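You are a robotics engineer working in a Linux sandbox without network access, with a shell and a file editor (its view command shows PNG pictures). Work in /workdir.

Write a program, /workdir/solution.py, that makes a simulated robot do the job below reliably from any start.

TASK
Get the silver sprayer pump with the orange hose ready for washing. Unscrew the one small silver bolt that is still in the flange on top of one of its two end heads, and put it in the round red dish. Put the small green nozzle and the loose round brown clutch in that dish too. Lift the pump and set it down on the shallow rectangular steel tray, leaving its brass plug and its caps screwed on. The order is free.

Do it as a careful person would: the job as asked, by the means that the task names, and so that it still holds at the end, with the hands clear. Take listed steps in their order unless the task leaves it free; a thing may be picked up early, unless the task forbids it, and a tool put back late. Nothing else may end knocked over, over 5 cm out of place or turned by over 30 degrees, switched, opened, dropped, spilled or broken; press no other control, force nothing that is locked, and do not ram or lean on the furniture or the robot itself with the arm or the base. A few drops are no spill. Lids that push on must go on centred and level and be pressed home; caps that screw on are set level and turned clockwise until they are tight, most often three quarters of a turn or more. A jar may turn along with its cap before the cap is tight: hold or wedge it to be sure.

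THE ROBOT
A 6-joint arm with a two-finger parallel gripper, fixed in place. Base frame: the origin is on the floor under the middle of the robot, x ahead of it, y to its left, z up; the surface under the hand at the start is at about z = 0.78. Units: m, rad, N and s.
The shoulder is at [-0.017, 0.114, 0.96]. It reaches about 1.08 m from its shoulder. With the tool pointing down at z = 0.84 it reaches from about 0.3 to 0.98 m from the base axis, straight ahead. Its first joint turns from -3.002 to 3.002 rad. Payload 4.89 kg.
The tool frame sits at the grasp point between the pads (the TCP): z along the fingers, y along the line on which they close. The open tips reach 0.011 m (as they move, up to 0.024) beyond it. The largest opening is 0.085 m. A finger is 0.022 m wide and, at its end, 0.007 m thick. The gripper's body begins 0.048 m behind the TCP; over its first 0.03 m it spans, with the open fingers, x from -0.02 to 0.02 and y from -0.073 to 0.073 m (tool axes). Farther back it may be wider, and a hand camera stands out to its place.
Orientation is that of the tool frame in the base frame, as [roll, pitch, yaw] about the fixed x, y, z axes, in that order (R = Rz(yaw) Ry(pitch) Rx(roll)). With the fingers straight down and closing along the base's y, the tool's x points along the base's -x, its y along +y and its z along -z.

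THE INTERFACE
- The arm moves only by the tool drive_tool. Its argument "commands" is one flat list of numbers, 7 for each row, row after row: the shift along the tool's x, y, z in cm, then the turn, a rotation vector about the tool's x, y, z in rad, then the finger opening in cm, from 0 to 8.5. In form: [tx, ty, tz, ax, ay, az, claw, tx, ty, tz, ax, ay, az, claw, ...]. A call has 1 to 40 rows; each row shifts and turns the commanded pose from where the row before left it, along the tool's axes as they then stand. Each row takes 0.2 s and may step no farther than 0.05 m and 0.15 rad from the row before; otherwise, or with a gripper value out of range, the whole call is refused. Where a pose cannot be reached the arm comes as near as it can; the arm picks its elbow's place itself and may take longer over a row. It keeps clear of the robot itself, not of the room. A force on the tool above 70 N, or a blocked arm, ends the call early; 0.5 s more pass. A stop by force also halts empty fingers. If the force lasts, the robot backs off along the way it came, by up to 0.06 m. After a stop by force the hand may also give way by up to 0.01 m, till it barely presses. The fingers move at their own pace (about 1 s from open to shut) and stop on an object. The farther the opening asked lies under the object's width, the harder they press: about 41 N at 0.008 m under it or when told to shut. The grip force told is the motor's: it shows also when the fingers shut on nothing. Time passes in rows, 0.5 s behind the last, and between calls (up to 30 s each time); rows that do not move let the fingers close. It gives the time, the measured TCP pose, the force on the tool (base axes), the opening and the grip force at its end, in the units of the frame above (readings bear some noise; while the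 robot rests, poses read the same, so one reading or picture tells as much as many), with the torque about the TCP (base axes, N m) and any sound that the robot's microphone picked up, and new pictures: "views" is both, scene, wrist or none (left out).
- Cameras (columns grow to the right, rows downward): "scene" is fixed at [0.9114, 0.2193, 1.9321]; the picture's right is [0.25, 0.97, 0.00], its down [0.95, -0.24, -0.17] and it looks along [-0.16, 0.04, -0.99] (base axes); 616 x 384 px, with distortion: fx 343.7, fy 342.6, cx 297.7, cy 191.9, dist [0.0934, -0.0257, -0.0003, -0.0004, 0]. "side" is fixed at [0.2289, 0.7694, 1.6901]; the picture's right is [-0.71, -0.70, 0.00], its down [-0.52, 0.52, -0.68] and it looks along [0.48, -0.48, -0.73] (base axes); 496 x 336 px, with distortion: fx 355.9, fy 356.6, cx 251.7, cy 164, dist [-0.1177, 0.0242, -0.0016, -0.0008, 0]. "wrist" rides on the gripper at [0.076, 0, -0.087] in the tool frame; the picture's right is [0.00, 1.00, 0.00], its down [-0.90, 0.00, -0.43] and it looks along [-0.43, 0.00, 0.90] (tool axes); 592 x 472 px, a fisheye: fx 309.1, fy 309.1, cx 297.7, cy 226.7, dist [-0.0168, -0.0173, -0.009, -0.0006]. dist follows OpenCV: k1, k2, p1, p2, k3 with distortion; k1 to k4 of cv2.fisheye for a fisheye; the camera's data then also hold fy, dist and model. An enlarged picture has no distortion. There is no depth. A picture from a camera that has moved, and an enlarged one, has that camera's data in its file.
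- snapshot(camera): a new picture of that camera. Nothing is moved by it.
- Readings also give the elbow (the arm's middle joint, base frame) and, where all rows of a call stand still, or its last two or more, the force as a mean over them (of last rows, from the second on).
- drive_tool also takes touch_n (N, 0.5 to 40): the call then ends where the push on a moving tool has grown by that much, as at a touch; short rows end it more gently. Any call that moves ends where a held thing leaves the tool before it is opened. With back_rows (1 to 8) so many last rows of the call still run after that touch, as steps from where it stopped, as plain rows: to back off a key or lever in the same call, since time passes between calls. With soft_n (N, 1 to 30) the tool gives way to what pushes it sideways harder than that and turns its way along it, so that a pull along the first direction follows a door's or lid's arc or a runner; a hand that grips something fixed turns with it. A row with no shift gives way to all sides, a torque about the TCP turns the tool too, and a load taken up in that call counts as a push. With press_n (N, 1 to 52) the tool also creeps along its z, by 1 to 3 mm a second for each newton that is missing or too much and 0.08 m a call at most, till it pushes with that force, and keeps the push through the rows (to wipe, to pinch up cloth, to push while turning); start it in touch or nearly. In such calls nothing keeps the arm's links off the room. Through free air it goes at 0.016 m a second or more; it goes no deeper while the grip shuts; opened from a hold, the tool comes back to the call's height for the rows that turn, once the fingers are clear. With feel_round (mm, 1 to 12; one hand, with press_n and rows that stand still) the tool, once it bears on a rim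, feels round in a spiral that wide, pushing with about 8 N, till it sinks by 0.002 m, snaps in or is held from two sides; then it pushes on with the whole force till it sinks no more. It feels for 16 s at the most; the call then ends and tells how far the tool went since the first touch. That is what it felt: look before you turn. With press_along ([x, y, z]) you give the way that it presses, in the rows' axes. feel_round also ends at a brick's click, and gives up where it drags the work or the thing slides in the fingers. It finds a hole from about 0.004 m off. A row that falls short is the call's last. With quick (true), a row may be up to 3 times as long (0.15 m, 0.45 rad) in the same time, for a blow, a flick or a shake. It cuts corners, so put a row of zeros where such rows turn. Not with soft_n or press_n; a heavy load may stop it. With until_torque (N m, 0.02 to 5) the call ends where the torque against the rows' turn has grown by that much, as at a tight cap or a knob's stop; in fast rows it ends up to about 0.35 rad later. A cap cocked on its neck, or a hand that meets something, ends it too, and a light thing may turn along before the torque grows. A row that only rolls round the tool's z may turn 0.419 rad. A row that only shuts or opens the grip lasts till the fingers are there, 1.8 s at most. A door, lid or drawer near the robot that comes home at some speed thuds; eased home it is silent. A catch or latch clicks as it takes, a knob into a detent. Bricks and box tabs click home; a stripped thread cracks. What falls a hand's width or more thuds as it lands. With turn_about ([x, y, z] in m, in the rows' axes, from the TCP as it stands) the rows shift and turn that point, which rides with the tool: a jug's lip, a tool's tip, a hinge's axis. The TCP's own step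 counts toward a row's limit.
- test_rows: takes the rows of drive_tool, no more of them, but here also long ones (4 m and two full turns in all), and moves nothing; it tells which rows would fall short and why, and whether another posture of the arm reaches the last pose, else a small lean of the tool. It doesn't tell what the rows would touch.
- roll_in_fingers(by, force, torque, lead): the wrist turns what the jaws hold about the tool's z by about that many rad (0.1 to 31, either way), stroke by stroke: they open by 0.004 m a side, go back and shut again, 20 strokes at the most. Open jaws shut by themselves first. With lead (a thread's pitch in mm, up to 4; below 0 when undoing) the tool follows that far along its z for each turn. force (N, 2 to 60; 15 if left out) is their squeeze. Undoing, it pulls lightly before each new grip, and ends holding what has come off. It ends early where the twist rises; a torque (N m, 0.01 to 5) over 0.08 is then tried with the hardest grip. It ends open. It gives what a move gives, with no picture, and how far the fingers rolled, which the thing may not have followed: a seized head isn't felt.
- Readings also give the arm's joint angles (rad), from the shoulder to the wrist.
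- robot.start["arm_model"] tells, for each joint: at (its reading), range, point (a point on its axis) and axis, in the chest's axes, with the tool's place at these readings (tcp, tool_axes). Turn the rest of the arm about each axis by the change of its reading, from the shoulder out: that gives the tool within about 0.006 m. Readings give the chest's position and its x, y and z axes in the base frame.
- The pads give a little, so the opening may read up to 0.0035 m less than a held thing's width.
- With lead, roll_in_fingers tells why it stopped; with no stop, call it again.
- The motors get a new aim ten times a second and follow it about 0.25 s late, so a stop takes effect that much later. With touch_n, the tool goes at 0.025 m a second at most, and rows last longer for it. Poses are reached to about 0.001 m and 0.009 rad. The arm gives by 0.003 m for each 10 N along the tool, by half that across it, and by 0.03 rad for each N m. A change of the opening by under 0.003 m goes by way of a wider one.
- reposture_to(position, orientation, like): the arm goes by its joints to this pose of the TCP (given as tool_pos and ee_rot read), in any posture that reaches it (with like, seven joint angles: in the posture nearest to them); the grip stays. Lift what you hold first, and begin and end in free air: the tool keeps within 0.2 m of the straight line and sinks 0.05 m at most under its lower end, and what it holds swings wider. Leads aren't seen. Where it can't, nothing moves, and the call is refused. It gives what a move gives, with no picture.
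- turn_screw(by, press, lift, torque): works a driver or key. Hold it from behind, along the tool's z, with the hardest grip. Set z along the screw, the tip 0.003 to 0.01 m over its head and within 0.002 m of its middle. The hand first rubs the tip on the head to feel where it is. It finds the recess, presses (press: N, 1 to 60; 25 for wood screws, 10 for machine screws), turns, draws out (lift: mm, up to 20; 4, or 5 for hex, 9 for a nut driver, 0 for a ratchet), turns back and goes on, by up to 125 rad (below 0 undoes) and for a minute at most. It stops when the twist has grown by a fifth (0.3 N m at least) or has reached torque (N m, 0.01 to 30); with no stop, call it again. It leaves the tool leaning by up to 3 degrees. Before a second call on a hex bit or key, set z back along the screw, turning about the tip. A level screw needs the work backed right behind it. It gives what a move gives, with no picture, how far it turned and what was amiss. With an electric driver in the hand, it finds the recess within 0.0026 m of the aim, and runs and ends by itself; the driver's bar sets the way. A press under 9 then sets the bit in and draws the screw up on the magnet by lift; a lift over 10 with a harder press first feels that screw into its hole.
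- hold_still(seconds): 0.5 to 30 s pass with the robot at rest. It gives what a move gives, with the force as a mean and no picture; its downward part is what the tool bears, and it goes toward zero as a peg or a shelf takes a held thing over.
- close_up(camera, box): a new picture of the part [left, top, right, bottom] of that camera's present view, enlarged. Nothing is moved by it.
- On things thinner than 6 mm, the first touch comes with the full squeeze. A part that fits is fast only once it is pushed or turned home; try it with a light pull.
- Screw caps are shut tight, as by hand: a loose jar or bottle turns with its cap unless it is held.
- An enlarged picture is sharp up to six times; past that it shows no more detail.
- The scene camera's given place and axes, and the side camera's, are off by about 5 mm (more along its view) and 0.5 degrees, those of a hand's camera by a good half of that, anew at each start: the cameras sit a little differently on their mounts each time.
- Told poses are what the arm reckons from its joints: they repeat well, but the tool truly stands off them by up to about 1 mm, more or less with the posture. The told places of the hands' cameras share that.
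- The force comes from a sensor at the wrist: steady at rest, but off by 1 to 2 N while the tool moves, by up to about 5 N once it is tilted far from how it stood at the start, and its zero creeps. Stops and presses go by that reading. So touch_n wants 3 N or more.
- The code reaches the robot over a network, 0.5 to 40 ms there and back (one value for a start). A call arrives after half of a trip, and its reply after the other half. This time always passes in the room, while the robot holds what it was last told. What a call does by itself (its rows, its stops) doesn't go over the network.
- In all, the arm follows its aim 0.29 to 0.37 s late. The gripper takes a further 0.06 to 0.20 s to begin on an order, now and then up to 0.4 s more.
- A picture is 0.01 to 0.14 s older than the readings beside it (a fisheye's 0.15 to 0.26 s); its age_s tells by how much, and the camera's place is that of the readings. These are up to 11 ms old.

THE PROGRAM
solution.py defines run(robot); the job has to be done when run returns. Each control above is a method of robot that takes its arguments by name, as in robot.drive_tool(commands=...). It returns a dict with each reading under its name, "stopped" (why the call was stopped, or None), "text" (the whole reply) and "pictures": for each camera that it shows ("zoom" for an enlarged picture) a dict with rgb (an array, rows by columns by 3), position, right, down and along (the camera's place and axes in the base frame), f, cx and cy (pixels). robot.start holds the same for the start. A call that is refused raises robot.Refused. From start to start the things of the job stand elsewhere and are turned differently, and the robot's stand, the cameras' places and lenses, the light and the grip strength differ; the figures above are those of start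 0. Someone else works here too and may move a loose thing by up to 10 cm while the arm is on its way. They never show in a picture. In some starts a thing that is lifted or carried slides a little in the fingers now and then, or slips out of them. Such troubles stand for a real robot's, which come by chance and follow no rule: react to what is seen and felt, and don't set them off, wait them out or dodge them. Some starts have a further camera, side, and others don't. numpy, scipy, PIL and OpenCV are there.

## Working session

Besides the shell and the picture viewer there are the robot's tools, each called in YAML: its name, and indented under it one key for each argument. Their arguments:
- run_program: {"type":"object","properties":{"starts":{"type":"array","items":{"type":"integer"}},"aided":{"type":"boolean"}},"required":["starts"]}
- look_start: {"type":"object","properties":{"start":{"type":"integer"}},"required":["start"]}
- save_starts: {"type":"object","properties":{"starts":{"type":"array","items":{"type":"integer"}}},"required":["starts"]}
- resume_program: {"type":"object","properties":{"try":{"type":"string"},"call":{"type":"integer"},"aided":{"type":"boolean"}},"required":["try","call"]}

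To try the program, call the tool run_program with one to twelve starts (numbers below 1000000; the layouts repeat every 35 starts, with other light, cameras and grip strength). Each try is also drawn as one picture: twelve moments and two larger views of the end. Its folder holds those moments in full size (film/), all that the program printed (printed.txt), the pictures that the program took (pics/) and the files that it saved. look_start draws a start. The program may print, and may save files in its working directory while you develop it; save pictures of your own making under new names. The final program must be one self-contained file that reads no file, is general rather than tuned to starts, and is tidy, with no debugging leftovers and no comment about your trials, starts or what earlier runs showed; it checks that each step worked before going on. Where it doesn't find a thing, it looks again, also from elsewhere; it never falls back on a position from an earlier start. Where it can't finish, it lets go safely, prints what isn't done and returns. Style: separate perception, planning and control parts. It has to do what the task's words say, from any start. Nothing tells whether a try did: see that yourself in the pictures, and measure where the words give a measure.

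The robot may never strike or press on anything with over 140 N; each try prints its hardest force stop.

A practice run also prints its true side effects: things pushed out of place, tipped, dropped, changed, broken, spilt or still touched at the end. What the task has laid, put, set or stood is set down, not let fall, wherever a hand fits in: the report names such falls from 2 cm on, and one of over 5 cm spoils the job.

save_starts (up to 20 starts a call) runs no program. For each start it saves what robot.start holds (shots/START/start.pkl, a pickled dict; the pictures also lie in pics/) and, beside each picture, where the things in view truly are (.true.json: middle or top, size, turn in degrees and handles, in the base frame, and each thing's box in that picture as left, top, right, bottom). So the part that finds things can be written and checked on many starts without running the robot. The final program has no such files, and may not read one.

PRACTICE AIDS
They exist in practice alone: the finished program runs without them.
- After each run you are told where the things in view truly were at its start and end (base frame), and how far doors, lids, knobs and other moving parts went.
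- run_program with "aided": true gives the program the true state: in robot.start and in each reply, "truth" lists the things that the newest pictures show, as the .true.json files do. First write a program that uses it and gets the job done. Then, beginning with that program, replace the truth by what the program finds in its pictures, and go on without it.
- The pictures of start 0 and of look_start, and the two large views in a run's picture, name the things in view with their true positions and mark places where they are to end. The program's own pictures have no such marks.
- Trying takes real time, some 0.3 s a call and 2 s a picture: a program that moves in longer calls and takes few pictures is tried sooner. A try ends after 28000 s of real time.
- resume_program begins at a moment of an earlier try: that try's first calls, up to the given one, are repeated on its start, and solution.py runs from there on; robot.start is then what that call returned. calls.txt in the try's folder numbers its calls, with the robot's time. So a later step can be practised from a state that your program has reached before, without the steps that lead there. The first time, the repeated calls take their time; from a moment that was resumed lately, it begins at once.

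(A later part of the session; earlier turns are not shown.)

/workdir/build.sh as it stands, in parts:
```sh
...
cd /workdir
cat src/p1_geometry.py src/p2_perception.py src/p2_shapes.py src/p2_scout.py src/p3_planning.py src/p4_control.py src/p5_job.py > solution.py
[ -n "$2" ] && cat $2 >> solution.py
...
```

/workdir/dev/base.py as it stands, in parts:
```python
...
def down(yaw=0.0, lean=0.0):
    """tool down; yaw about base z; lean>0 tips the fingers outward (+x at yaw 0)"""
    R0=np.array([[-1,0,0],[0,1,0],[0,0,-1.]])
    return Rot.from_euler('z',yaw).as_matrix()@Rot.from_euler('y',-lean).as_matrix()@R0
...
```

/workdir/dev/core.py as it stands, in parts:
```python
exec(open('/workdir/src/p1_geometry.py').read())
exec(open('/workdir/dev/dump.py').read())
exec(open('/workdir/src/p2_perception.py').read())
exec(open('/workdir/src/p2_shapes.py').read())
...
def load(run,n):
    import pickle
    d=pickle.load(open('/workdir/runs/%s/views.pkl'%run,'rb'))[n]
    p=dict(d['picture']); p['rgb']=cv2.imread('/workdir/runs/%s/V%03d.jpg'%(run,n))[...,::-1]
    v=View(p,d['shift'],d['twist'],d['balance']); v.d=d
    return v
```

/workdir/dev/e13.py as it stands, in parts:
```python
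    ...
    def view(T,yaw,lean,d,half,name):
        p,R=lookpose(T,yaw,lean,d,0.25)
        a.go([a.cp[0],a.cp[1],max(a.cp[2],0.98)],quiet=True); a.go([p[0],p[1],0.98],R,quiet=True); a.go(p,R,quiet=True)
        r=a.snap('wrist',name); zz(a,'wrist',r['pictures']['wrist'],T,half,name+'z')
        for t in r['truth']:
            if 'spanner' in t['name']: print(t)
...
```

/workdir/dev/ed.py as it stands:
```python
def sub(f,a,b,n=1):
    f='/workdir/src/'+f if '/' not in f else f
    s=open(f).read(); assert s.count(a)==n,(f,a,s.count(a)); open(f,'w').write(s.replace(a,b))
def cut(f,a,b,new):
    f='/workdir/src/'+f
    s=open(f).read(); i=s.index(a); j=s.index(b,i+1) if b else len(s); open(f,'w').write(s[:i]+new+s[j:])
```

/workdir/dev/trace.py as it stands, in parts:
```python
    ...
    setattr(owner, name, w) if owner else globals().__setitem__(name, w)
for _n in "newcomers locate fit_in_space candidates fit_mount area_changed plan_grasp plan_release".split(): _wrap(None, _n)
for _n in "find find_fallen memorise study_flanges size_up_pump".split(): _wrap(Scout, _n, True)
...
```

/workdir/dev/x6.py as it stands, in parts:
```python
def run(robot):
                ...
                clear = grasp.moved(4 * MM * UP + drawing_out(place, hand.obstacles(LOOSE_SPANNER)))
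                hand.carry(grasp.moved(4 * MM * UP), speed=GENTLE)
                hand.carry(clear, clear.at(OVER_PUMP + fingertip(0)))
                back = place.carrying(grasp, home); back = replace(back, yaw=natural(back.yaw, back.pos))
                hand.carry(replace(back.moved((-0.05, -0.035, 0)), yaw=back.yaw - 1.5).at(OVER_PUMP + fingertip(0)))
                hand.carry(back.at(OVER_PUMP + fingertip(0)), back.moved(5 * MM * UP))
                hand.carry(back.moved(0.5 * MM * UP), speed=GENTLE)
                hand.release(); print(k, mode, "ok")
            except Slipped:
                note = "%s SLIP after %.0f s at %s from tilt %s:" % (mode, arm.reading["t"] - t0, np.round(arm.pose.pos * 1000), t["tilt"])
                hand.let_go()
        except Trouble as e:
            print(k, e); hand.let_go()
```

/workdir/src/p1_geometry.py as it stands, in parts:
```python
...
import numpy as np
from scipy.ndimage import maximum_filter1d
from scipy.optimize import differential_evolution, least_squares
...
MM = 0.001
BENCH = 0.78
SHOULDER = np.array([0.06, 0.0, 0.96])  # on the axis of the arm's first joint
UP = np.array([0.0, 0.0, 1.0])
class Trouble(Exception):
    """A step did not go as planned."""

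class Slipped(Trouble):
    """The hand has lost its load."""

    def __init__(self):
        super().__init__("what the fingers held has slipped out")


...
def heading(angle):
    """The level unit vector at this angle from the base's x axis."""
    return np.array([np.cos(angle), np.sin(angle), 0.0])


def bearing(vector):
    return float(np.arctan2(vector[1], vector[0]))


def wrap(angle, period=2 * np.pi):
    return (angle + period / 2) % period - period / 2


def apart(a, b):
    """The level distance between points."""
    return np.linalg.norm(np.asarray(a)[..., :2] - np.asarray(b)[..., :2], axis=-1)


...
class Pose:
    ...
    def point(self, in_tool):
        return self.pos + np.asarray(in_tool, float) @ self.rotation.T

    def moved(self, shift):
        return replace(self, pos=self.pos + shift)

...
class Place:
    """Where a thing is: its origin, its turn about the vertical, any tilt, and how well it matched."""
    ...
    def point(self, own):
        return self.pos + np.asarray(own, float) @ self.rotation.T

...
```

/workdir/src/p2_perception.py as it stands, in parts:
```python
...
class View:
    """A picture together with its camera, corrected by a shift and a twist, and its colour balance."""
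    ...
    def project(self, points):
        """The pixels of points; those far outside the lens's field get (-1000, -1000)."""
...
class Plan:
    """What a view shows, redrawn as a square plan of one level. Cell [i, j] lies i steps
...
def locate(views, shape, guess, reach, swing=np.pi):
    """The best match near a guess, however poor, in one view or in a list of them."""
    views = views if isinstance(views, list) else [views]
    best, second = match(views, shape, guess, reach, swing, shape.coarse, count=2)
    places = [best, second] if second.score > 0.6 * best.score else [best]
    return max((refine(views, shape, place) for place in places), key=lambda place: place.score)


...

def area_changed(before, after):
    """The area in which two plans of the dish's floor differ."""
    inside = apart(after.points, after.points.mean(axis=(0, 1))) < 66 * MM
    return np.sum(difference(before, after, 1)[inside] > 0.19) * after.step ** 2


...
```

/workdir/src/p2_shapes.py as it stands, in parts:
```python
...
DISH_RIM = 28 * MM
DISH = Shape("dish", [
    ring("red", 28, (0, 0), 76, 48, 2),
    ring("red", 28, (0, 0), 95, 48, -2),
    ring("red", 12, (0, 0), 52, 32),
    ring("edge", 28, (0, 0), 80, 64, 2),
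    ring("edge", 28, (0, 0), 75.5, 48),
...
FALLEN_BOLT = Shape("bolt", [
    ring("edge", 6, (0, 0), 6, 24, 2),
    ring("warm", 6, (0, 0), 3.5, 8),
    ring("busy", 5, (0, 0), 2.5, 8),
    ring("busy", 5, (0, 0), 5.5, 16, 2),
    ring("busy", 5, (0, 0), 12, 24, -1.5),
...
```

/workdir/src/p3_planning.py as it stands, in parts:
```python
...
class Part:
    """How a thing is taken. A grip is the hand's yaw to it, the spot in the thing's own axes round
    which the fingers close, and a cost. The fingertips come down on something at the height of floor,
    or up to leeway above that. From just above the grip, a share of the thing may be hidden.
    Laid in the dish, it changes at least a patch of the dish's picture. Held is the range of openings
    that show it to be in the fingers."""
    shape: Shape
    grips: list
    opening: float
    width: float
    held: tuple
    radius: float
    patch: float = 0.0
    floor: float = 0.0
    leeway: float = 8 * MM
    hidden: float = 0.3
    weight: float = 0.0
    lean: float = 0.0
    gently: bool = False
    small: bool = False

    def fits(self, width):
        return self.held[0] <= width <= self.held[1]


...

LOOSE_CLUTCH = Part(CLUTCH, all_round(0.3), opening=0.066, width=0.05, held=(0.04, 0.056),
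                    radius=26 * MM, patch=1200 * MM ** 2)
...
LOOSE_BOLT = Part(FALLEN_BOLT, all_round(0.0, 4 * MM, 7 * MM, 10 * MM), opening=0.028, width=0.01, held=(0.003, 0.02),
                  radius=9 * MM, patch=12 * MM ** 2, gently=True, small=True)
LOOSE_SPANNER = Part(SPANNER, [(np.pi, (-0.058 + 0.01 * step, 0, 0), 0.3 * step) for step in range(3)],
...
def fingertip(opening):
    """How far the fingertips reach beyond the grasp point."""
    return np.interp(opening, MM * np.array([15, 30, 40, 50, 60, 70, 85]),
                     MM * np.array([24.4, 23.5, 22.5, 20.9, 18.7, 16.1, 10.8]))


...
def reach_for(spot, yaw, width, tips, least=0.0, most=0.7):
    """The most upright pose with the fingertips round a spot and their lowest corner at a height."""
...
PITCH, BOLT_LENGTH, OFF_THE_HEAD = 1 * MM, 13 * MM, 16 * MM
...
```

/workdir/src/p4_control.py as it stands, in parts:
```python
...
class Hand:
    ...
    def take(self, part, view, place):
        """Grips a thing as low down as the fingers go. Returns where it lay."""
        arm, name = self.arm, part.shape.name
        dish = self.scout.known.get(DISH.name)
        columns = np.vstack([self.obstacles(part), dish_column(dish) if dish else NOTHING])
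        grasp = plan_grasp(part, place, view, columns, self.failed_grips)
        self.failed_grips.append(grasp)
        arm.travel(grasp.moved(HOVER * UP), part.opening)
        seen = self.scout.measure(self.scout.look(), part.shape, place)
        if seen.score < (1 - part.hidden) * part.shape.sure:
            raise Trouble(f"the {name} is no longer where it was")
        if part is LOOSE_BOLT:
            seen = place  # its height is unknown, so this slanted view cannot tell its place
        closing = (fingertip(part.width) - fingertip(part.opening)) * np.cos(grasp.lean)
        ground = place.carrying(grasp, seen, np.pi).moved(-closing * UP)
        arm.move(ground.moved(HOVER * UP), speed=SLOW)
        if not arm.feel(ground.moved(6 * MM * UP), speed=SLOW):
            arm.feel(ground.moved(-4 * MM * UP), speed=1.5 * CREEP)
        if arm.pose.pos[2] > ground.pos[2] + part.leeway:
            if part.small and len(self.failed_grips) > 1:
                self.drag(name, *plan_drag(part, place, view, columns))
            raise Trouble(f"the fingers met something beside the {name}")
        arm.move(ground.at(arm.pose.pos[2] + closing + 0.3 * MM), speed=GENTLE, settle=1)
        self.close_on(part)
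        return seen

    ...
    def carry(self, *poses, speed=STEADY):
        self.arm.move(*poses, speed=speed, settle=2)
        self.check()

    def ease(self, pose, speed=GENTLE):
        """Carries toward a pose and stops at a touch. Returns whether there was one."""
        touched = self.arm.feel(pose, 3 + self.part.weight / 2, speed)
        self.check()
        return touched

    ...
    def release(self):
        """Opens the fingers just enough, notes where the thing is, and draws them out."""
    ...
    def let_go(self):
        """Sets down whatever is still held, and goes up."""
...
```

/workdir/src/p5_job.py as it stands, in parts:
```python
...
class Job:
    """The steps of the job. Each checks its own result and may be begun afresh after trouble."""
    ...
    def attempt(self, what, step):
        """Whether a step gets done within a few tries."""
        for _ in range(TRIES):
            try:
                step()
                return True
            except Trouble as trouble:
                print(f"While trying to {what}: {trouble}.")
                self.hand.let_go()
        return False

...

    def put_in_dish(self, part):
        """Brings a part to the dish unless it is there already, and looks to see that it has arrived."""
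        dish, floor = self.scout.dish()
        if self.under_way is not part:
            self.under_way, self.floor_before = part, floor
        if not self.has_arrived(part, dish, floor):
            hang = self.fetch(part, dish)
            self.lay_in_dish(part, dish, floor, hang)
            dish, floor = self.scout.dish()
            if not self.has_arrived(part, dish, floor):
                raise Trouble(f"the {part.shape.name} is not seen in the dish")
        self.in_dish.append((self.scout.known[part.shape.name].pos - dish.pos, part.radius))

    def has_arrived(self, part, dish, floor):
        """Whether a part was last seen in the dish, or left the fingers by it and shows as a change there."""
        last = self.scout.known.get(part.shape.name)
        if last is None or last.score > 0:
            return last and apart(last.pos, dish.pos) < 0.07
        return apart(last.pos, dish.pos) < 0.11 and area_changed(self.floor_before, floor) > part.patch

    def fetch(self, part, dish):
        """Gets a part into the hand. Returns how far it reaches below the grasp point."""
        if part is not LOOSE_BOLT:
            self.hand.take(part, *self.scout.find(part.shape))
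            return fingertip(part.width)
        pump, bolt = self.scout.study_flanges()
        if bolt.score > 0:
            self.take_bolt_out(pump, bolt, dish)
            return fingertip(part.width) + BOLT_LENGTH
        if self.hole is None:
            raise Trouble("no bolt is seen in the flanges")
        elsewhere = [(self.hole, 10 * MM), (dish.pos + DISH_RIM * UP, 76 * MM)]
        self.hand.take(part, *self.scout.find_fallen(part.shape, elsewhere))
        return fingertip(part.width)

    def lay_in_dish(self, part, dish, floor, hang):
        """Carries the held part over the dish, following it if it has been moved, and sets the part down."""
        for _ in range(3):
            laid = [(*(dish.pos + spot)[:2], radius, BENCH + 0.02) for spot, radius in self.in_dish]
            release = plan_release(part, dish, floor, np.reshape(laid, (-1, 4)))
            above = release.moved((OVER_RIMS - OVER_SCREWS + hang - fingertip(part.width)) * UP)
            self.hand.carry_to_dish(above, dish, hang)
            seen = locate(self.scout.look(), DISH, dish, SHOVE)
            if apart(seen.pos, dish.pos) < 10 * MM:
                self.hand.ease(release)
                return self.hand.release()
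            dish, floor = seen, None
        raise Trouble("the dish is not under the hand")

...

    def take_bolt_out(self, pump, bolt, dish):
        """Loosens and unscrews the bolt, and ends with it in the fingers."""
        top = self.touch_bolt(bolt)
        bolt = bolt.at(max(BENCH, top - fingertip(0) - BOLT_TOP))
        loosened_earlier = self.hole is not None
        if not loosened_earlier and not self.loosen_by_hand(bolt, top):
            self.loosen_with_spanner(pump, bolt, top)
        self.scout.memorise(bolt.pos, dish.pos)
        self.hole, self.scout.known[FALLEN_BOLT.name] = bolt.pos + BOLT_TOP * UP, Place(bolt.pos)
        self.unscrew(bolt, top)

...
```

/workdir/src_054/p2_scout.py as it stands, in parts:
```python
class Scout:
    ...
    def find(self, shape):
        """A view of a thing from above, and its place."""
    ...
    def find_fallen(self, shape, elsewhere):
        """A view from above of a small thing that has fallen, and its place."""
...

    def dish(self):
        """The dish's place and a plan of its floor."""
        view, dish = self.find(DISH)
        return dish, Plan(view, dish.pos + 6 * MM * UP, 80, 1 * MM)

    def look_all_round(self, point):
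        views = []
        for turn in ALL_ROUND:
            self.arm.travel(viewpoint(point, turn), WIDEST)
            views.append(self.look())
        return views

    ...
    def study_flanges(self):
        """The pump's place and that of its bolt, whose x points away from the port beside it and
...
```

View /workdir/v/a.png

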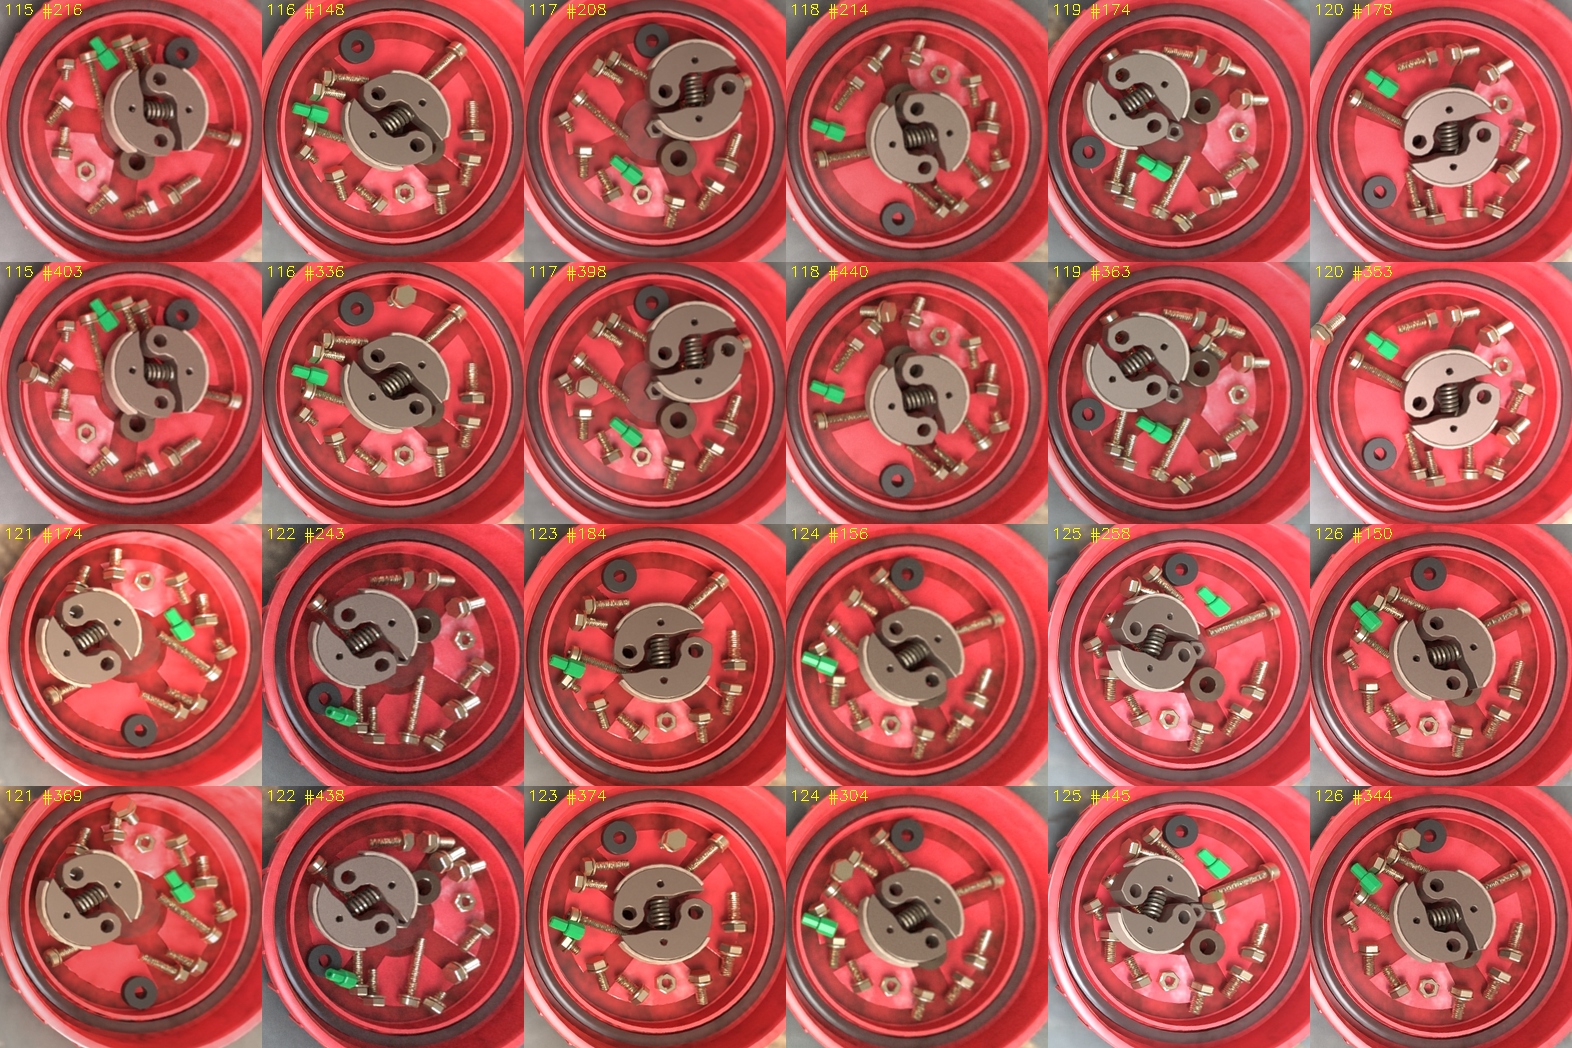

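```bash
cd /workdir && ls runs/055_start120/pics | grep png | tail -22 | tr '\n' ' '; tail -42 runs/055_start120/calls.txt | tr '\n' ';'; cat dev/m.py
```

```text
322_wrist.png 323_zoom.png 327_wrist.png 328_zoom.png 329_zoom.png 331_wrist.png 332_zoom.png 334_wrist.png 335_zoom.png 338_wrist.png 340_wrist.png 342_wrist.png 343_zoom.png 345_wrist.png 346_zoom.png 352_wrist.png 353_zoom.png 356_wrist.png 357_zoom.png 359_wrist.png 361_wrist.png 364_wrist.png 281 673.1 s drive_tool;282 674.2 s drive_tool;283 674.3 s snapshot;284 674.3 s close_up;285 674.4 s close_up;286 679.1 s drive_tool;287 679.1 s snapshot;288 679.1 s close_up;289 686.9 s drive_tool;290 686.9 s snapshot;291 687.0 s close_up;292 691.4 s drive_tool;293 692.5 s drive_tool;294 692.6 s snapshot;295 698.2 s drive_tool;296 698.2 s snapshot;297 703.4 s drive_tool;298 703.5 s snapshot;299 703.6 s close_up;300 705.7 s drive_tool;301 705.8 s snapshot;302 705.8 s close_up;303 707.3 s drive_tool;304 709.2 s drive_tool;305 710.1 s drive_tool;306 711.6 s drive_tool;307 711.7 s snapshot;308 711.7 s close_up;309 716.1 s drive_tool;310 717.2 s drive_tool;311 717.3 s snapshot;312 718.3 s close_up;313 723.2 s drive_tool;314 723.2 s snapshot;315 728.5 s drive_tool;316 728.5 s snapshot;317 737.3 s drive_tool;318 738.8 s drive_tool;319 738.8 s snapshot;320 741.5 s drive_tool;321 743.4 s drive_tool;322 744.3 s drive_tool;import sys,cv2,numpy as np
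# usage: m.py out cols size files...
out,cols,size=sys.argv[1],int(sys.argv[2]),int(sys.argv[3])
ims=[]
for f in sys.argv[4:]:
    im=cv2.imread(f); s=size/im.shape[1]
    im=cv2.resize(im,None,fx=s,fy=s,interpolation=cv2.INTER_CUBIC if s>1 else cv2.INTER_AREA)
    cv2.putText(im,'/'.join(f.split('/')[-3:]).replace('pics/','').replace('.png',''),(3,14),0,0.45,(0,255,255),1)
    ims.append(im)
H=max(i.shape[0] for i in ims)
ims=[cv2.copyMakeBorder(i,0,H-i.shape[0],0,size-i.shape[1],0) for i in ims]
while len(ims)%cols: ims.append(np.zeros_like(ims[0]))
cv2.imwrite(out,np.vstack([np.hstack(ims[i:i+cols]) for i in range(0,len(ims),cols)]))
```

```bash
cd /workdir && P=runs/055_start120/pics; python3 dev/m.py v/b.png 3 480 $P/323_zoom.png $P/332_zoom.png $P/335_zoom.png $P/343_zoom.png $P/346_zoom.png $P/353_zoom.png
```

```text
(no output)
```

View /workdir/v/b.png

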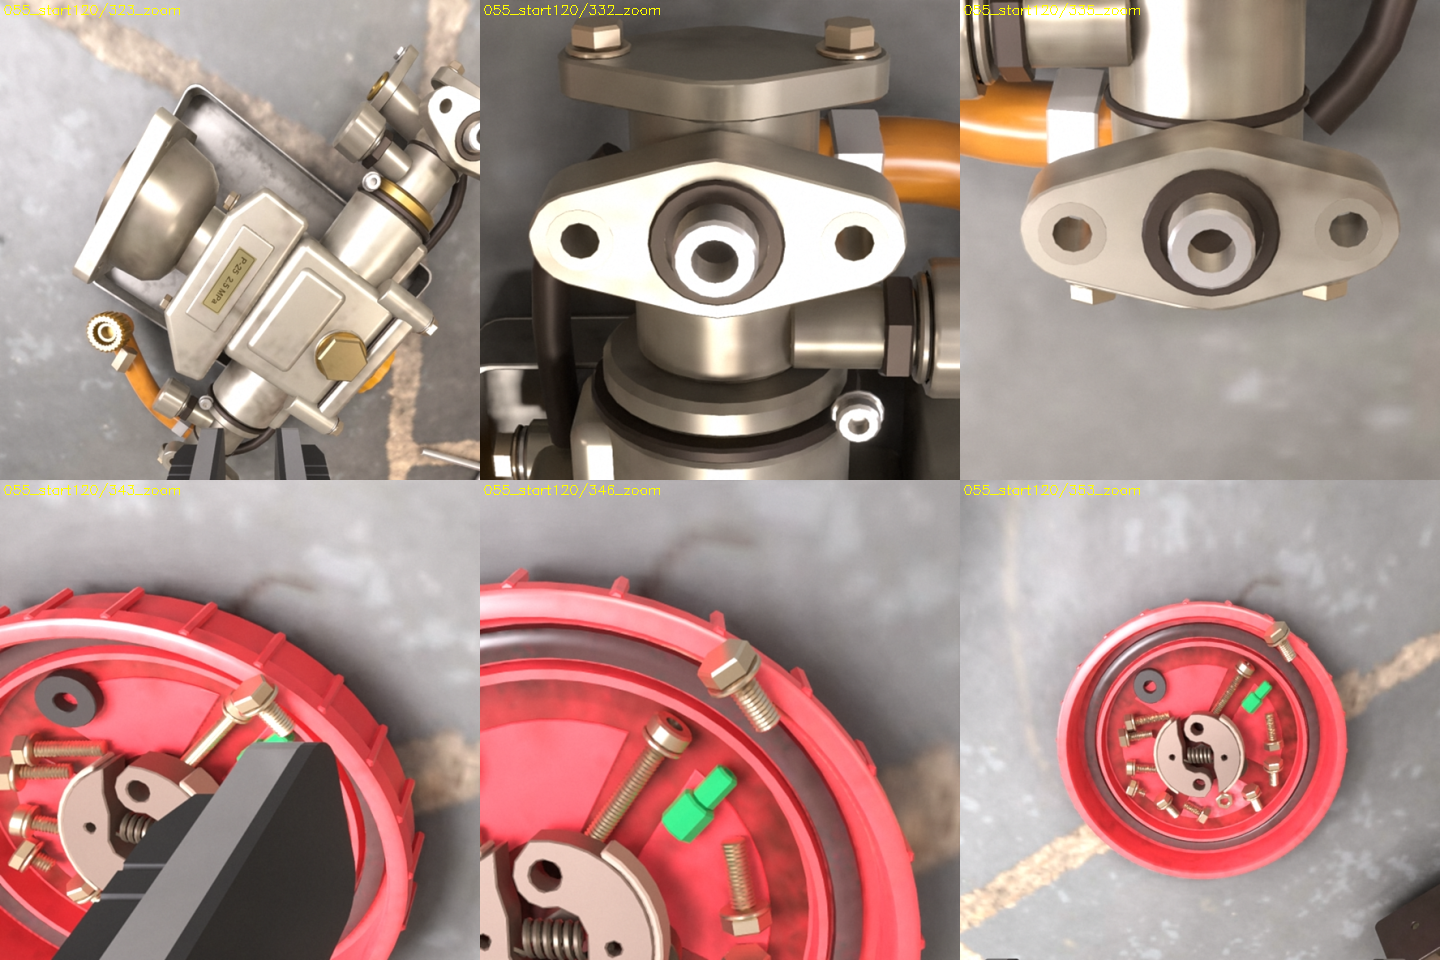

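```bash
cd /workdir && cat dev/dump.py | head -30; cat > dev/t30.py <<'E'
import json
exec(open('/workdir/dev/core.py').read())
def pic(f):
    d=json.load(open(f)); d['rgb']=cv2.imread(f[:-5]+'.png')[...,::-1]; return View(d,balance=np.ones(3))
P='/workdir/runs/055_start120/pics/'
a,b=pic(P+'343_zoom.json'),pic(P+'346_zoom.json')
def ray(v,u):
    s=v.rgb.shape[1]/480; u=np.array(u)*s
    d=np.array([*((u-v.centre)/v.focal),1])@v.axes; return v.position,d/np.linalg.norm(d)
for name,ua,ub in (('head',(255,217),(250,187)),('tip',(286,246),(285,242))):
    (p,d),(q,e)=ray(a,ua),ray(b,ub)
    t=np.linalg.lstsq(np.c_[d,-e],q-p,rcond=None)[0]; x=(p+t[0]*d+q+t[1]*e)/2
    print(name,x,'r',apart(x,(0.999,0.072)),'gap',np.linalg.norm(p+t[0]*d-q-t[1]*e))
E
python3 dev/t30.py; cat dev/x11.py | head -40
```

```text
import pickle,sys,cv2,numpy as np,glob
def tile(ims,cols,w):
    o=[]
    for n,im in ims:
        s=w/im.shape[1]; im=cv2.resize(im,None,fx=s,fy=s,interpolation=cv2.INTER_CUBIC if s>1 else cv2.INTER_AREA)
        cv2.putText(im,n,(3,14),0,0.45,(0,255,255),1); o.append(im)
    H=max(i.shape[0] for i in o); o=[cv2.copyMakeBorder(i,0,H-i.shape[0],0,w-i.shape[1],0) for i in o]
    while len(o)%cols:o.append(np.zeros_like(o[0]))
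    return np.vstack([np.hstack(o[i:i+cols]) for i in range(0,len(o),cols)])
def data():
    return {int(f.split('start')[1].split('/')[0]):pickle.load(open(f,'rb')) for f in sorted(glob.glob('runs/02[34]_*/data.pkl'))}
head [0.93076624 0.10127307 0.81042316] r 0.07424794925047679 gap 0.0005878240925956503
tip [0.9418542  0.10933135 0.80563692] r 0.06825886538886959 gap 0.00010301111208197712


def run(robot):
    job = Job(robot); arm, scout, hand = job.arm, job.scout, job.hand
    scout.known[DISH.name] = Place(np.array([1.017, 0.012, BENCH]))
    dish, floor = scout.dish()
    def truth():
        return [(t["name"], t["centre"], t.get("yaw")) for t in robot.snapshot(camera="wrist")["truth"] if t["name"] in ("head bolt", "steel pin", "3 mm T-handle hex key", "4 mm T-handle hex key") and t["centre"][0] < 0.93]
    guess = Place(np.array([0.827, 0.04, BENCH]))
    for k in range(8):
        arm.travel(viewpoint(guess.pos), WIDEST); view = scout.look()
        T = truth(); print([t[1:] for t in T])
        guess = Place(at_height([t for t in T if t[0] == "head bolt"][0][1], BENCH))
        place = scout.measure(view, FALLEN_BOLT, guess)
        try:
            if k % 2 == 0:
                hand.drag(LOOSE_BOLT, view, place); print("dragged from", np.round(place.pos*1000), "to", np.round(arm.pose.pos * 1000)); hand.failed_grips = []; continue
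            hand.take(LOOSE_BOLT, view, place)
            print("held", arm.width, arm.pose.pos, np.degrees(arm.pose.yaw)); hand.carry(arm.aim.moved(0.02 * UP)); print([t[1:] for t in truth()]); break
        except Trouble as e:
            print(e, np.round(arm.pose.pos * 1000), round(np.degrees(arm.pose.yaw))); hand.let_go()
```

```bash
cd /workdir && grep -n "def load" -A10 dev/core.py; cat > dev/t31.py <<'E'
import json,re,glob
exec(open('/workdir/dev/core.py').read())
from scipy.ndimage import median_filter, gaussian_filter1d
def pic(f):
    d=json.load(open(f)); d['rgb']=cv2.imread(f[:-5]+'.png')[...,::-1]; return View(d)
def odd(view,dish):
    angles,radii=np.radians(np.arange(360)),MM*np.arange(60,86)
    points=dish.pos+DISH_RIM*UP+radii[:,None,None]*np.array([heading(a) for a in angles])
    band=np.log(cv2.remap(view.rgb,view.project(points).astype(np.float32),None,cv2.INTER_LINEAR)+20.0)
    o=np.abs(band-median_filter(band,(1,41,1),mode='wrap')).max(-1)
    return band,o,radii
def score(view,dish,lo=70,hi=78):
    band,o,radii=odd(view,dish)
    s=gaussian_filter1d(o[lo-60:hi-60+1].mean(0),2,mode='wrap')
    return s.max(),int(s.argmax())
if __name__=='__main__':
    v=pic('/workdir/runs/055_start120/pics/352_wrist.json'); z=pic('/workdir/runs/055_start120/pics/353_zoom.json')
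    d=locate(z,DISH,Place(np.array([0.999,0.072,BENCH])),8*MM); print(d.pos,score(v,d),score(v,d,72,79),score(v,d,68,78))
    ims=[np.exp(odd(v,d)[0])-20]
    res=[]
    for run in sorted(glob.glob('/workdir/runs/05[03]_*')):
        run=run.split('/')[-1]; L=open('/workdir/runs/%s/log.txt'%run).read()
        for n,x,y in re.findall(r'locate V(\d+) dish P\([^)]*\) 0.008 0.3 -> P\(([-\d.]+) ([-\d.]+)',L):
            w=load(run,int(n)-1); p=Place(np.array([float(x),float(y),780])*MM)
            res.append((*score(w,p),round(score(w,p,72,79)[0],3),round(score(w,p,68,78)[0],3),run,int(n)-1,p))
    res.sort(key=lambda r:-r[0]); print(len(res))
    for r in res[:8]: print(r[:6]); ims.append(np.exp(odd(load(r[4],r[5]),r[6])[0])-20)
    print(np.median([r[0] for r in res]), max(r[2] for r in res), max(r[3] for r in res))
    cv2.imwrite('/workdir/v/b.png',cv2.resize(np.vstack(ims[:6]).clip(0,255).astype(np.uint8)[...,::-1],None,fx=3,fy=3))
E
python3 dev/t31.py
```

```text
53:def load(run,n):
54-    import pickle
55-    d=pickle.load(open('/workdir/runs/%s/views.pkl'%run,'rb'))[n]
56-    p=dict(d['picture']); p['rgb']=cv2.imread('/workdir/runs/%s/V%03d.jpg'%(run,n))[...,::-1]
57-    v=View(p,d['shift'],d['twist'],d['balance']); v.d=d
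58-    return v
[1.0006 0.0704 0.78  ] (np.float64(0.51521275181371), 152) (np.float64(0.4326441271312454), 153) (np.float64(0.459186340858734), 151)
190
(np.float64(0.21954009228166493), 229, np.float64(0.213), np.float64(0.197), '050_start87', 41)
(np.float64(0.20691356150526924), 231, np.float64(0.197), np.float64(0.195), '050_start87', 17)
(np.float64(0.20545098636206316), 232, np.float64(0.201), np.float64(0.194), '050_start87', 141)
(np.float64(0.2045877507914112), 239, np.float64(0.15), np.float64(0.193), '053_start92', 67)
(np.float64(0.19806193175024278), 231, np.float64(0.185), np.float64(0.183), '050_start90', 49)
(np.float64(0.18691309369798342), 245, np.float64(0.162), np.float64(0.167), '053_start100', 34)
(np.float64(0.18682451452721427), 228, np.float64(0.205), np.float64(0.179), '050_start84', 43)
(np.float64(0.18226855554261556), 234, np.float64(0.174), np.float64(0.181), '050_start84', 120)
0.10691638783121427 0.213 0.224
```

View /workdir/v/b.png

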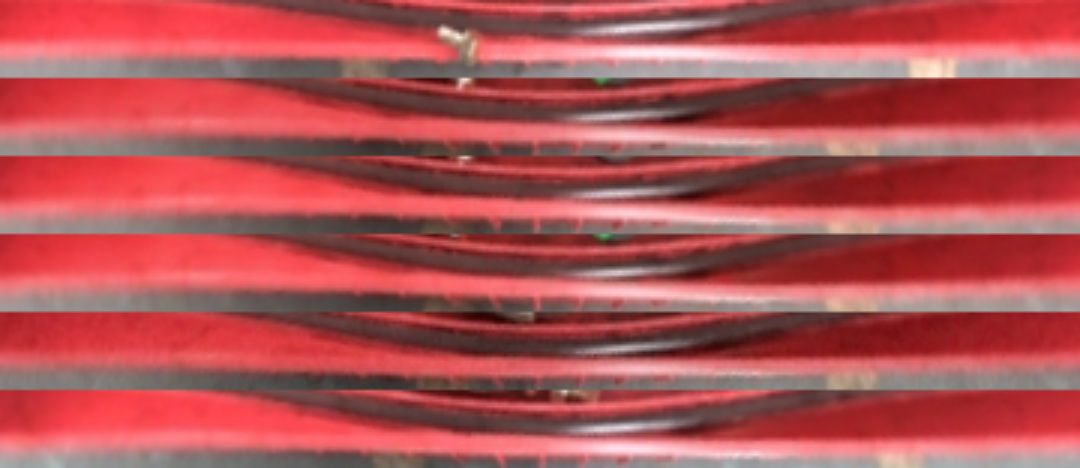

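```bash
cd /workdir && python3 - <<'E'
exec(open('/workdir/dev/ed.py').read())
sub('p1_geometry.py','from scipy.ndimage import maximum_filter1d','from scipy.ndimage import gaussian_filter1d, maximum_filter1d, median_filter')
sub('p2_perception.py','''def area_changed(before, after):''','''def floor_plan(view, dish):
    return Plan(view, dish.pos + 6 * MM * UP, 80, 1 * MM)


def lump_on_rim(view, dish):
    """The place, facing the dish's middle, of a pale or green thing that rests on the red rim, or else nothing."""
    angles, radii = np.radians(np.arange(360)), MM * np.arange(66, 80)
    points = dish.pos + DISH_RIM * UP + radii[:, None, None] * np.array([heading(angle) for angle in angles])
    green = np.log(cv2.remap(view.rgb[..., 1], view.project(points).astype(np.float32), None, cv2.INTER_LINEAR) + 20.0)
    excess = (green - median_filter(green, (1, 31), mode="wrap")).clip(0)
    profile = gaussian_filter1d(excess[radii > 69.5 * MM].mean(axis=0), 2, mode="wrap")
    if profile.max() < 0.2:
        return None
    weights = excess ** 2 * (abs(wrap(angles - angles[profile.argmax()])) < 0.15)
    middle = np.average(points, axis=(0, 1), weights=weights)
    return Place(middle, bearing(dish.pos - middle), score=profile.max())


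def area_changed(before, after):''')
E
cat > dev/t32.py <<'E'
import json,re,glob
exec(open('/workdir/dev/core.py').read())
s=open('/workdir/src/p2_perception.py').read(); s=s[s.index('def lump_on_rim'):s.index('def area_changed')]
exec(re.sub(r'profile.max\(\) < [\d.]+','False',s))
def pic(f):
    d=json.load(open(f)); d['rgb']=cv2.imread(f[:-5]+'.png')[...,::-1]; return View(d)
v=pic('/workdir/runs/055_start120/pics/352_wrist.json'); z=pic('/workdir/runs/055_start120/pics/353_zoom.json')
d=locate(z,DISH,Place(np.array([0.999,0.072,BENCH])),8*MM); print(lump_on_rim(v,d))
res=[]
for run in sorted(glob.glob('/workdir/runs/04[01]_*')+glob.glob('/workdir/runs/05[03]_*')):
    run=run.split('/')[-1]; L=open('/workdir/runs/%s/log.txt'%run).read()
    for n,x,y in re.findall(r'locate V(\d+) dish P\([^)]*\) 0.008 0.3 -> P\(([-\d.]+) ([-\d.]+)',L):
        w=load(run,int(n)-1); p=Place(np.array([float(x),float(y),780])*MM); l=lump_on_rim(w,p)
        res.append((round(float(l.score),3),round(np.degrees(l.angle)),run,int(n)-1))
res.sort(reverse=True); print(len(res),res[:10],res[len(res)//2])
E
python3 dev/t32.py
```

```text
Place(pos=array([0.93850815, 0.10505344, 0.808     ]), angle=-0.5090404532502313, lean=0.0, roll=0.0, score=np.float64(0.30790507621445706))
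339 [(0.139, 63, '053_start100', 26), (0.107, 66, '053_start100', 34), (0.096, 32, '041_start72', 19), (0.093, 18, '041_start68', 47), (0.089, 31, '041_start72', 27), (0.087, 28, '041_start72', 17), (0.085, 19, '050_start84', 167), (0.084, 21, '040_start59', 16), (0.082, 20, '050_start84', 143), (0.08, 20, '050_start86', 19)] (0.05, 34, '050_start84', 120)
```

```bash
cd /workdir && python3 - <<'E'
exec(open('/workdir/dev/ed.py').read())
sub('p2_perception.py','profile.max() < 0.2:','profile.max() < 0.16:')
cut('p2_scout.py','    def dish(self):','    def look_all_round','')
sub('p3_planning.py','''    Laid in the dish, it changes at least a patch of the dish's picture. Held is the range of openings
    that show it to be in the fingers."""''','''    Laid in the dish, it changes at least a patch of the dish's picture. Held is the range of openings
    that show it to be in the fingers. The place of one that may be raised is taken from above only."""''')
sub('p3_planning.py','''    small: bool = False
''','''    small: bool = False
    raised: bool = False
''')
sub('p3_planning.py','patch=12 * MM ** 2, gently=True, small=True)','patch=12 * MM ** 2, gently=True, small=True, raised=True)')
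sub('p3_planning.py','''LOOSE_CLUTCH = Part(''','''def on_rim(part):
    """How a small part is taken off the dish's rim: along the rim, so that the fingers cannot pinch that."""
    grips = [(turn, (inward, 0, 0), abs(turn) + 50 * inward) for turn in (-0.3, 0, 0.3) for inward in (0, 6 * MM)]
    return replace(part, grips=grips, hidden=1.0, small=False, raised=True)


LOOSE_CLUTCH = Part(''')
sub('p4_control.py','''        if part is LOOSE_BOLT:
            seen = place  # its height is unknown, so this slanted view cannot tell its place
''','''        if part.raised:
            seen = place
''')
cut('p5_job.py','    def put_in_dish(self, part):','    def lay_in_dish(','''    def put_in_dish(self, part):
        """Brings a part to the dish unless it is there already, and looks to see that it has arrived."""
        view, dish = self.scout.find(DISH)
        if self.under_way is not part:
            self.under_way, self.floor_before = part, floor_plan(view, dish)
        if not self.has_arrived(part, view, dish):
            hang = self.fetch(part, view, dish)
            self.lay_in_dish(part, dish, floor_plan(view, dish), hang)
            view, dish = self.scout.find(DISH)
            if not self.has_arrived(part, view, dish):
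                raise Trouble(f"the {part.shape.name} is not seen in the dish")
        self.in_dish.append((self.scout.known[part.shape.name].pos - dish.pos, part.radius))

    def perch(self, part, view, dish):
        """The place of a small part that has come to rest on the dish's rim, or else nothing."""
        last = self.scout.known.get(part.shape.name)
        return part.small and last and apart(last.pos, dish.pos) < 0.15 and lump_on_rim(view, dish)

    def has_arrived(self, part, view, dish):
        """Whether a part was last seen in the dish, or left the fingers by it and shows as a change there."""
        last = self.scout.known.get(part.shape.name)
        if last is None or self.perch(part, view, dish):
            return False
        if last.score > 0:
            return apart(last.pos, dish.pos) < 0.07
        return apart(last.pos, dish.pos) < 0.11 and area_changed(self.floor_before, floor_plan(view, dish)) > part.patch

    def fetch(self, part, view, dish):
        """Gets a part into the hand. Returns how far it reaches below the grasp point."""
        perch = self.perch(part, view, dish)
        if perch:
            self.hand.take(on_rim(part), view, perch)
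        elif part is LOOSE_BOLT:
            return self.fetch_bolt(dish)
        else:
            self.hand.take(part, *self.scout.find(part.shape))
        return fingertip(part.width)

''')
sub('p5_job.py','''    def take_bolt_out(self, pump, bolt, dish):''','''    def fetch_bolt(self, dish):
        """Takes the bolt from its flange, or from where it has fallen. Returns how far it reaches down."""
        pump, bolt = self.scout.study_flanges()
        if bolt.score > 0:
            self.take_bolt_out(pump, bolt, dish)
            return fingertip(LOOSE_BOLT.width) + BOLT_LENGTH
        if self.hole is None:
            raise Trouble("no bolt is seen in the flanges")
        elsewhere = [(self.hole, 10 * MM), (dish.pos + DISH_RIM * UP, 76 * MM)]
        self.hand.take(LOOSE_BOLT, *self.scout.find_fallen(FALLEN_BOLT, elsewhere))
        return fingertip(LOOSE_BOLT.width)

    def take_bolt_out(self, pump, bolt, dish):''')
# name what has slipped
sub('p1_geometry.py','''class Slipped(Trouble):
    """The hand has lost its load."""

    def __init__(self):
        super().__init__("what the fingers held has slipped out")
''','''class Slipped(Trouble):
    """The hand has lost its load."""
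''')
sub('p5_job.py','''            except Trouble as trouble:
                print(f"While trying to {what}: {trouble}.")
                self.hand.let_go()
''','''            except Slipped:
                load = self.hand.part.shape.name if self.hand.part else "load"
                print(f"While trying to {what}: the {load} has slipped out of the fingers.")
            except Trouble as trouble:
                print(f"While trying to {what}: {trouble}.")
            self.hand.let_go()
''')
E
grep -n "scout.dish\|\.dish()" src/*.py; sed -i 's/"newcomers locate/"lump_on_rim newcomers locate/' dev/trace.py
cat > dev/x12.py <<'E'


def run(robot):
    job = Job(robot); arm, scout, hand = job.arm, job.scout, job.hand
    hand.let_go()
    scout.known[DISH.name] = Place(np.array([0.999, 0.072, BENCH]))
    scout.known[FALLEN_BOLT.name] = Place(np.array([0.94, 0.1, BENCH])); job.hole = np.array([0.57, 0.34, 0.86])
    normal, spots = job.lay_in_dish, [(0.3, 70), (-0.4, 73), (0.0, 67), (0.6, 72)]
    def lay(part, dish, floor, hang):
        print("holding, width", round(arm.width * 1000, 1), np.round(arm.pose.pos * 1000))
        if not spots: return normal(part, dish, floor, hang)
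        a, r = spots.pop(0); way = bearing(dish.pos - SHOULDER) + a
        pose = reach_for(dish.pos - r * MM * heading(way), way, part.width, BENCH + DISH_RIM)
        hand.carry(arm.aim.moved(0.015 * UP), pose.moved(0.015 * UP)); hand.ease(pose); hand.release()
    job.lay_in_dish = lay
    print(job.attempt("bolt", lambda: job.put_in_dish(LOOSE_BOLT)))
E
./build.sh dev dev/x12.py; awk '$1>=262 && $1<=281' runs/055_start120/calls.txt | tr '\n' ';'
```

```text
262 620.7 s drive_tool;263 626.3 s drive_tool;264 627.5 s drive_tool;265 632.9 s drive_tool;266 634.0 s drive_tool;267 639.6 s drive_tool;268 643.1 s drive_tool;269 644.5 s drive_tool;270 653.5 s drive_tool;271 656.2 s drive_tool;272 657.7 s drive_tool;273 659.6 s drive_tool;274 661.1 s drive_tool;275 663.6 s drive_tool;276 663.7 s snapshot;277 663.8 s close_up;278 668.2 s drive_tool;279 668.2 s snapshot;280 669.1 s close_up;281 673.1 s drive_tool;
```

resume_program:
  try: "055_start120"
  call: 275

```text
start 120: the program ran to its end; ended at 834 s after 111 calls; force stops 0; side effects: none; picture: runs/056_start120/film.png
truly, at the start (base frame, m): green nozzle middle [0.644, 0.41, 0.784], turned -158.0 degrees; red tank lid middle [0.999, 0.072, 0.794], turned 130.0 degrees; sprayer pump middle [0.77, 0.525, 0.825], turned -82.0 degrees; steel parts tray middle [0.45, 0.28, 0.791], turned -90.0 degrees; loose clutch middle [0.646, 0.37, 0.785], turned -90.0 degrees; small screwdriver middle [0.595, 0.099, 0.786], turned 162.0 degrees; 4.5 mm T-handle hex key middle [0.666, 0.018, 0.785], turned -80.0 degrees; long T-spanner middle [0.702, 0.036, 0.796], turned 16.0 degrees; blue rag middle [0.72, 0.117, 0.793]; 3 mm T-handle hex key middle [0.714, 0.002, 0.787], turned -117.0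 degrees; 4 mm T-handle hex key middle [0.794, 0.041, 0.785], turned -86.0 degrees; steel pin middle [0.8, 0.084, 0.789], turned -172.0 degrees; 3 mm T-handle hex key middle [0.822, 0.02, 0.787], turned -98.0 degrees; green screwdriver middle [0.755, -0.264, 0.941], turned -58.0 degrees; yellow screwdriver middle [0.888, -0.19, 0.943], turned -59.0 degrees; cleaning brush middle [0.806, -0.245, 0.94], turned 122.0 degrees
truly, at the end (base frame, m): green nozzle middle [0.965, 0.1, 0.788], turned 144.0 degrees; red tank lid middle [0.999, 0.072, 0.794], turned 130.0 degrees; sprayer pump middle [0.451, 0.281, 0.827], turned 0.0 degrees; steel parts tray middle [0.451, 0.28, 0.791], turned -90.0 degrees; loose clutch middle [0.998, 0.07, 0.797], turned -83.0 degrees; head bolt middle [0.929, 0.042, 0.812], turned -6.0 degrees; long socket screw middle [0.964, 0.084, 0.788], turned 47.0 degrees; valve seat middle [1.004, 0.09, 0.789], turned 130.0 degrees; thick rusty nut middle [0.999, 0.072, 0.787], turned 130.0 degrees; 20 mm hexagon screw middle [0.982, 0.039, 0.788], turned 23.0 degrees; long M6 bolt middle [0.983, 0.111, 0.788], turned 119.0 degrees; plunger seal middle [0.964, 0.04, 0.787], turned 130.0 degrees; 14 mm hexagon screw middle [0.993, 0.033, 0.788], turned 173.0 degrees; long socket screw middle [1.013, 0.045, 0.788], turned 8.0 degrees; head bolt middle [1.009, 0.116, 0.789], turned 86.0 degrees; head bolt middle [1.027, 0.107, 0.789], turned 103.0 degrees
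truly, parts that move: clutch drum turns from 0 (shut) to 360 (open) degrees: 0 at the start, -0.2 to 0 on the way, -0.1 at the end; clutch rotor turns from 0 (shut) to 360 (open) degrees: 0 at the start, 0 to 0 on the way, -0 at the end; primer bulb slides from 0 (shut) to 6 (open) mm: -0 at the start, -0 to -0 on the way, -0 at the end
holding, width 18.8 [939. 106. 833.]
While trying to bolt: the bolt is not seen in the dish.
While trying to bolt: the bolt is nowhere to be seen.
While trying to bolt: the bolt is nowhere to be seen.
While trying to bolt: the bolt is nowhere to be seen.
While trying to bolt: the bolt is nowhere to be seen.
True
```

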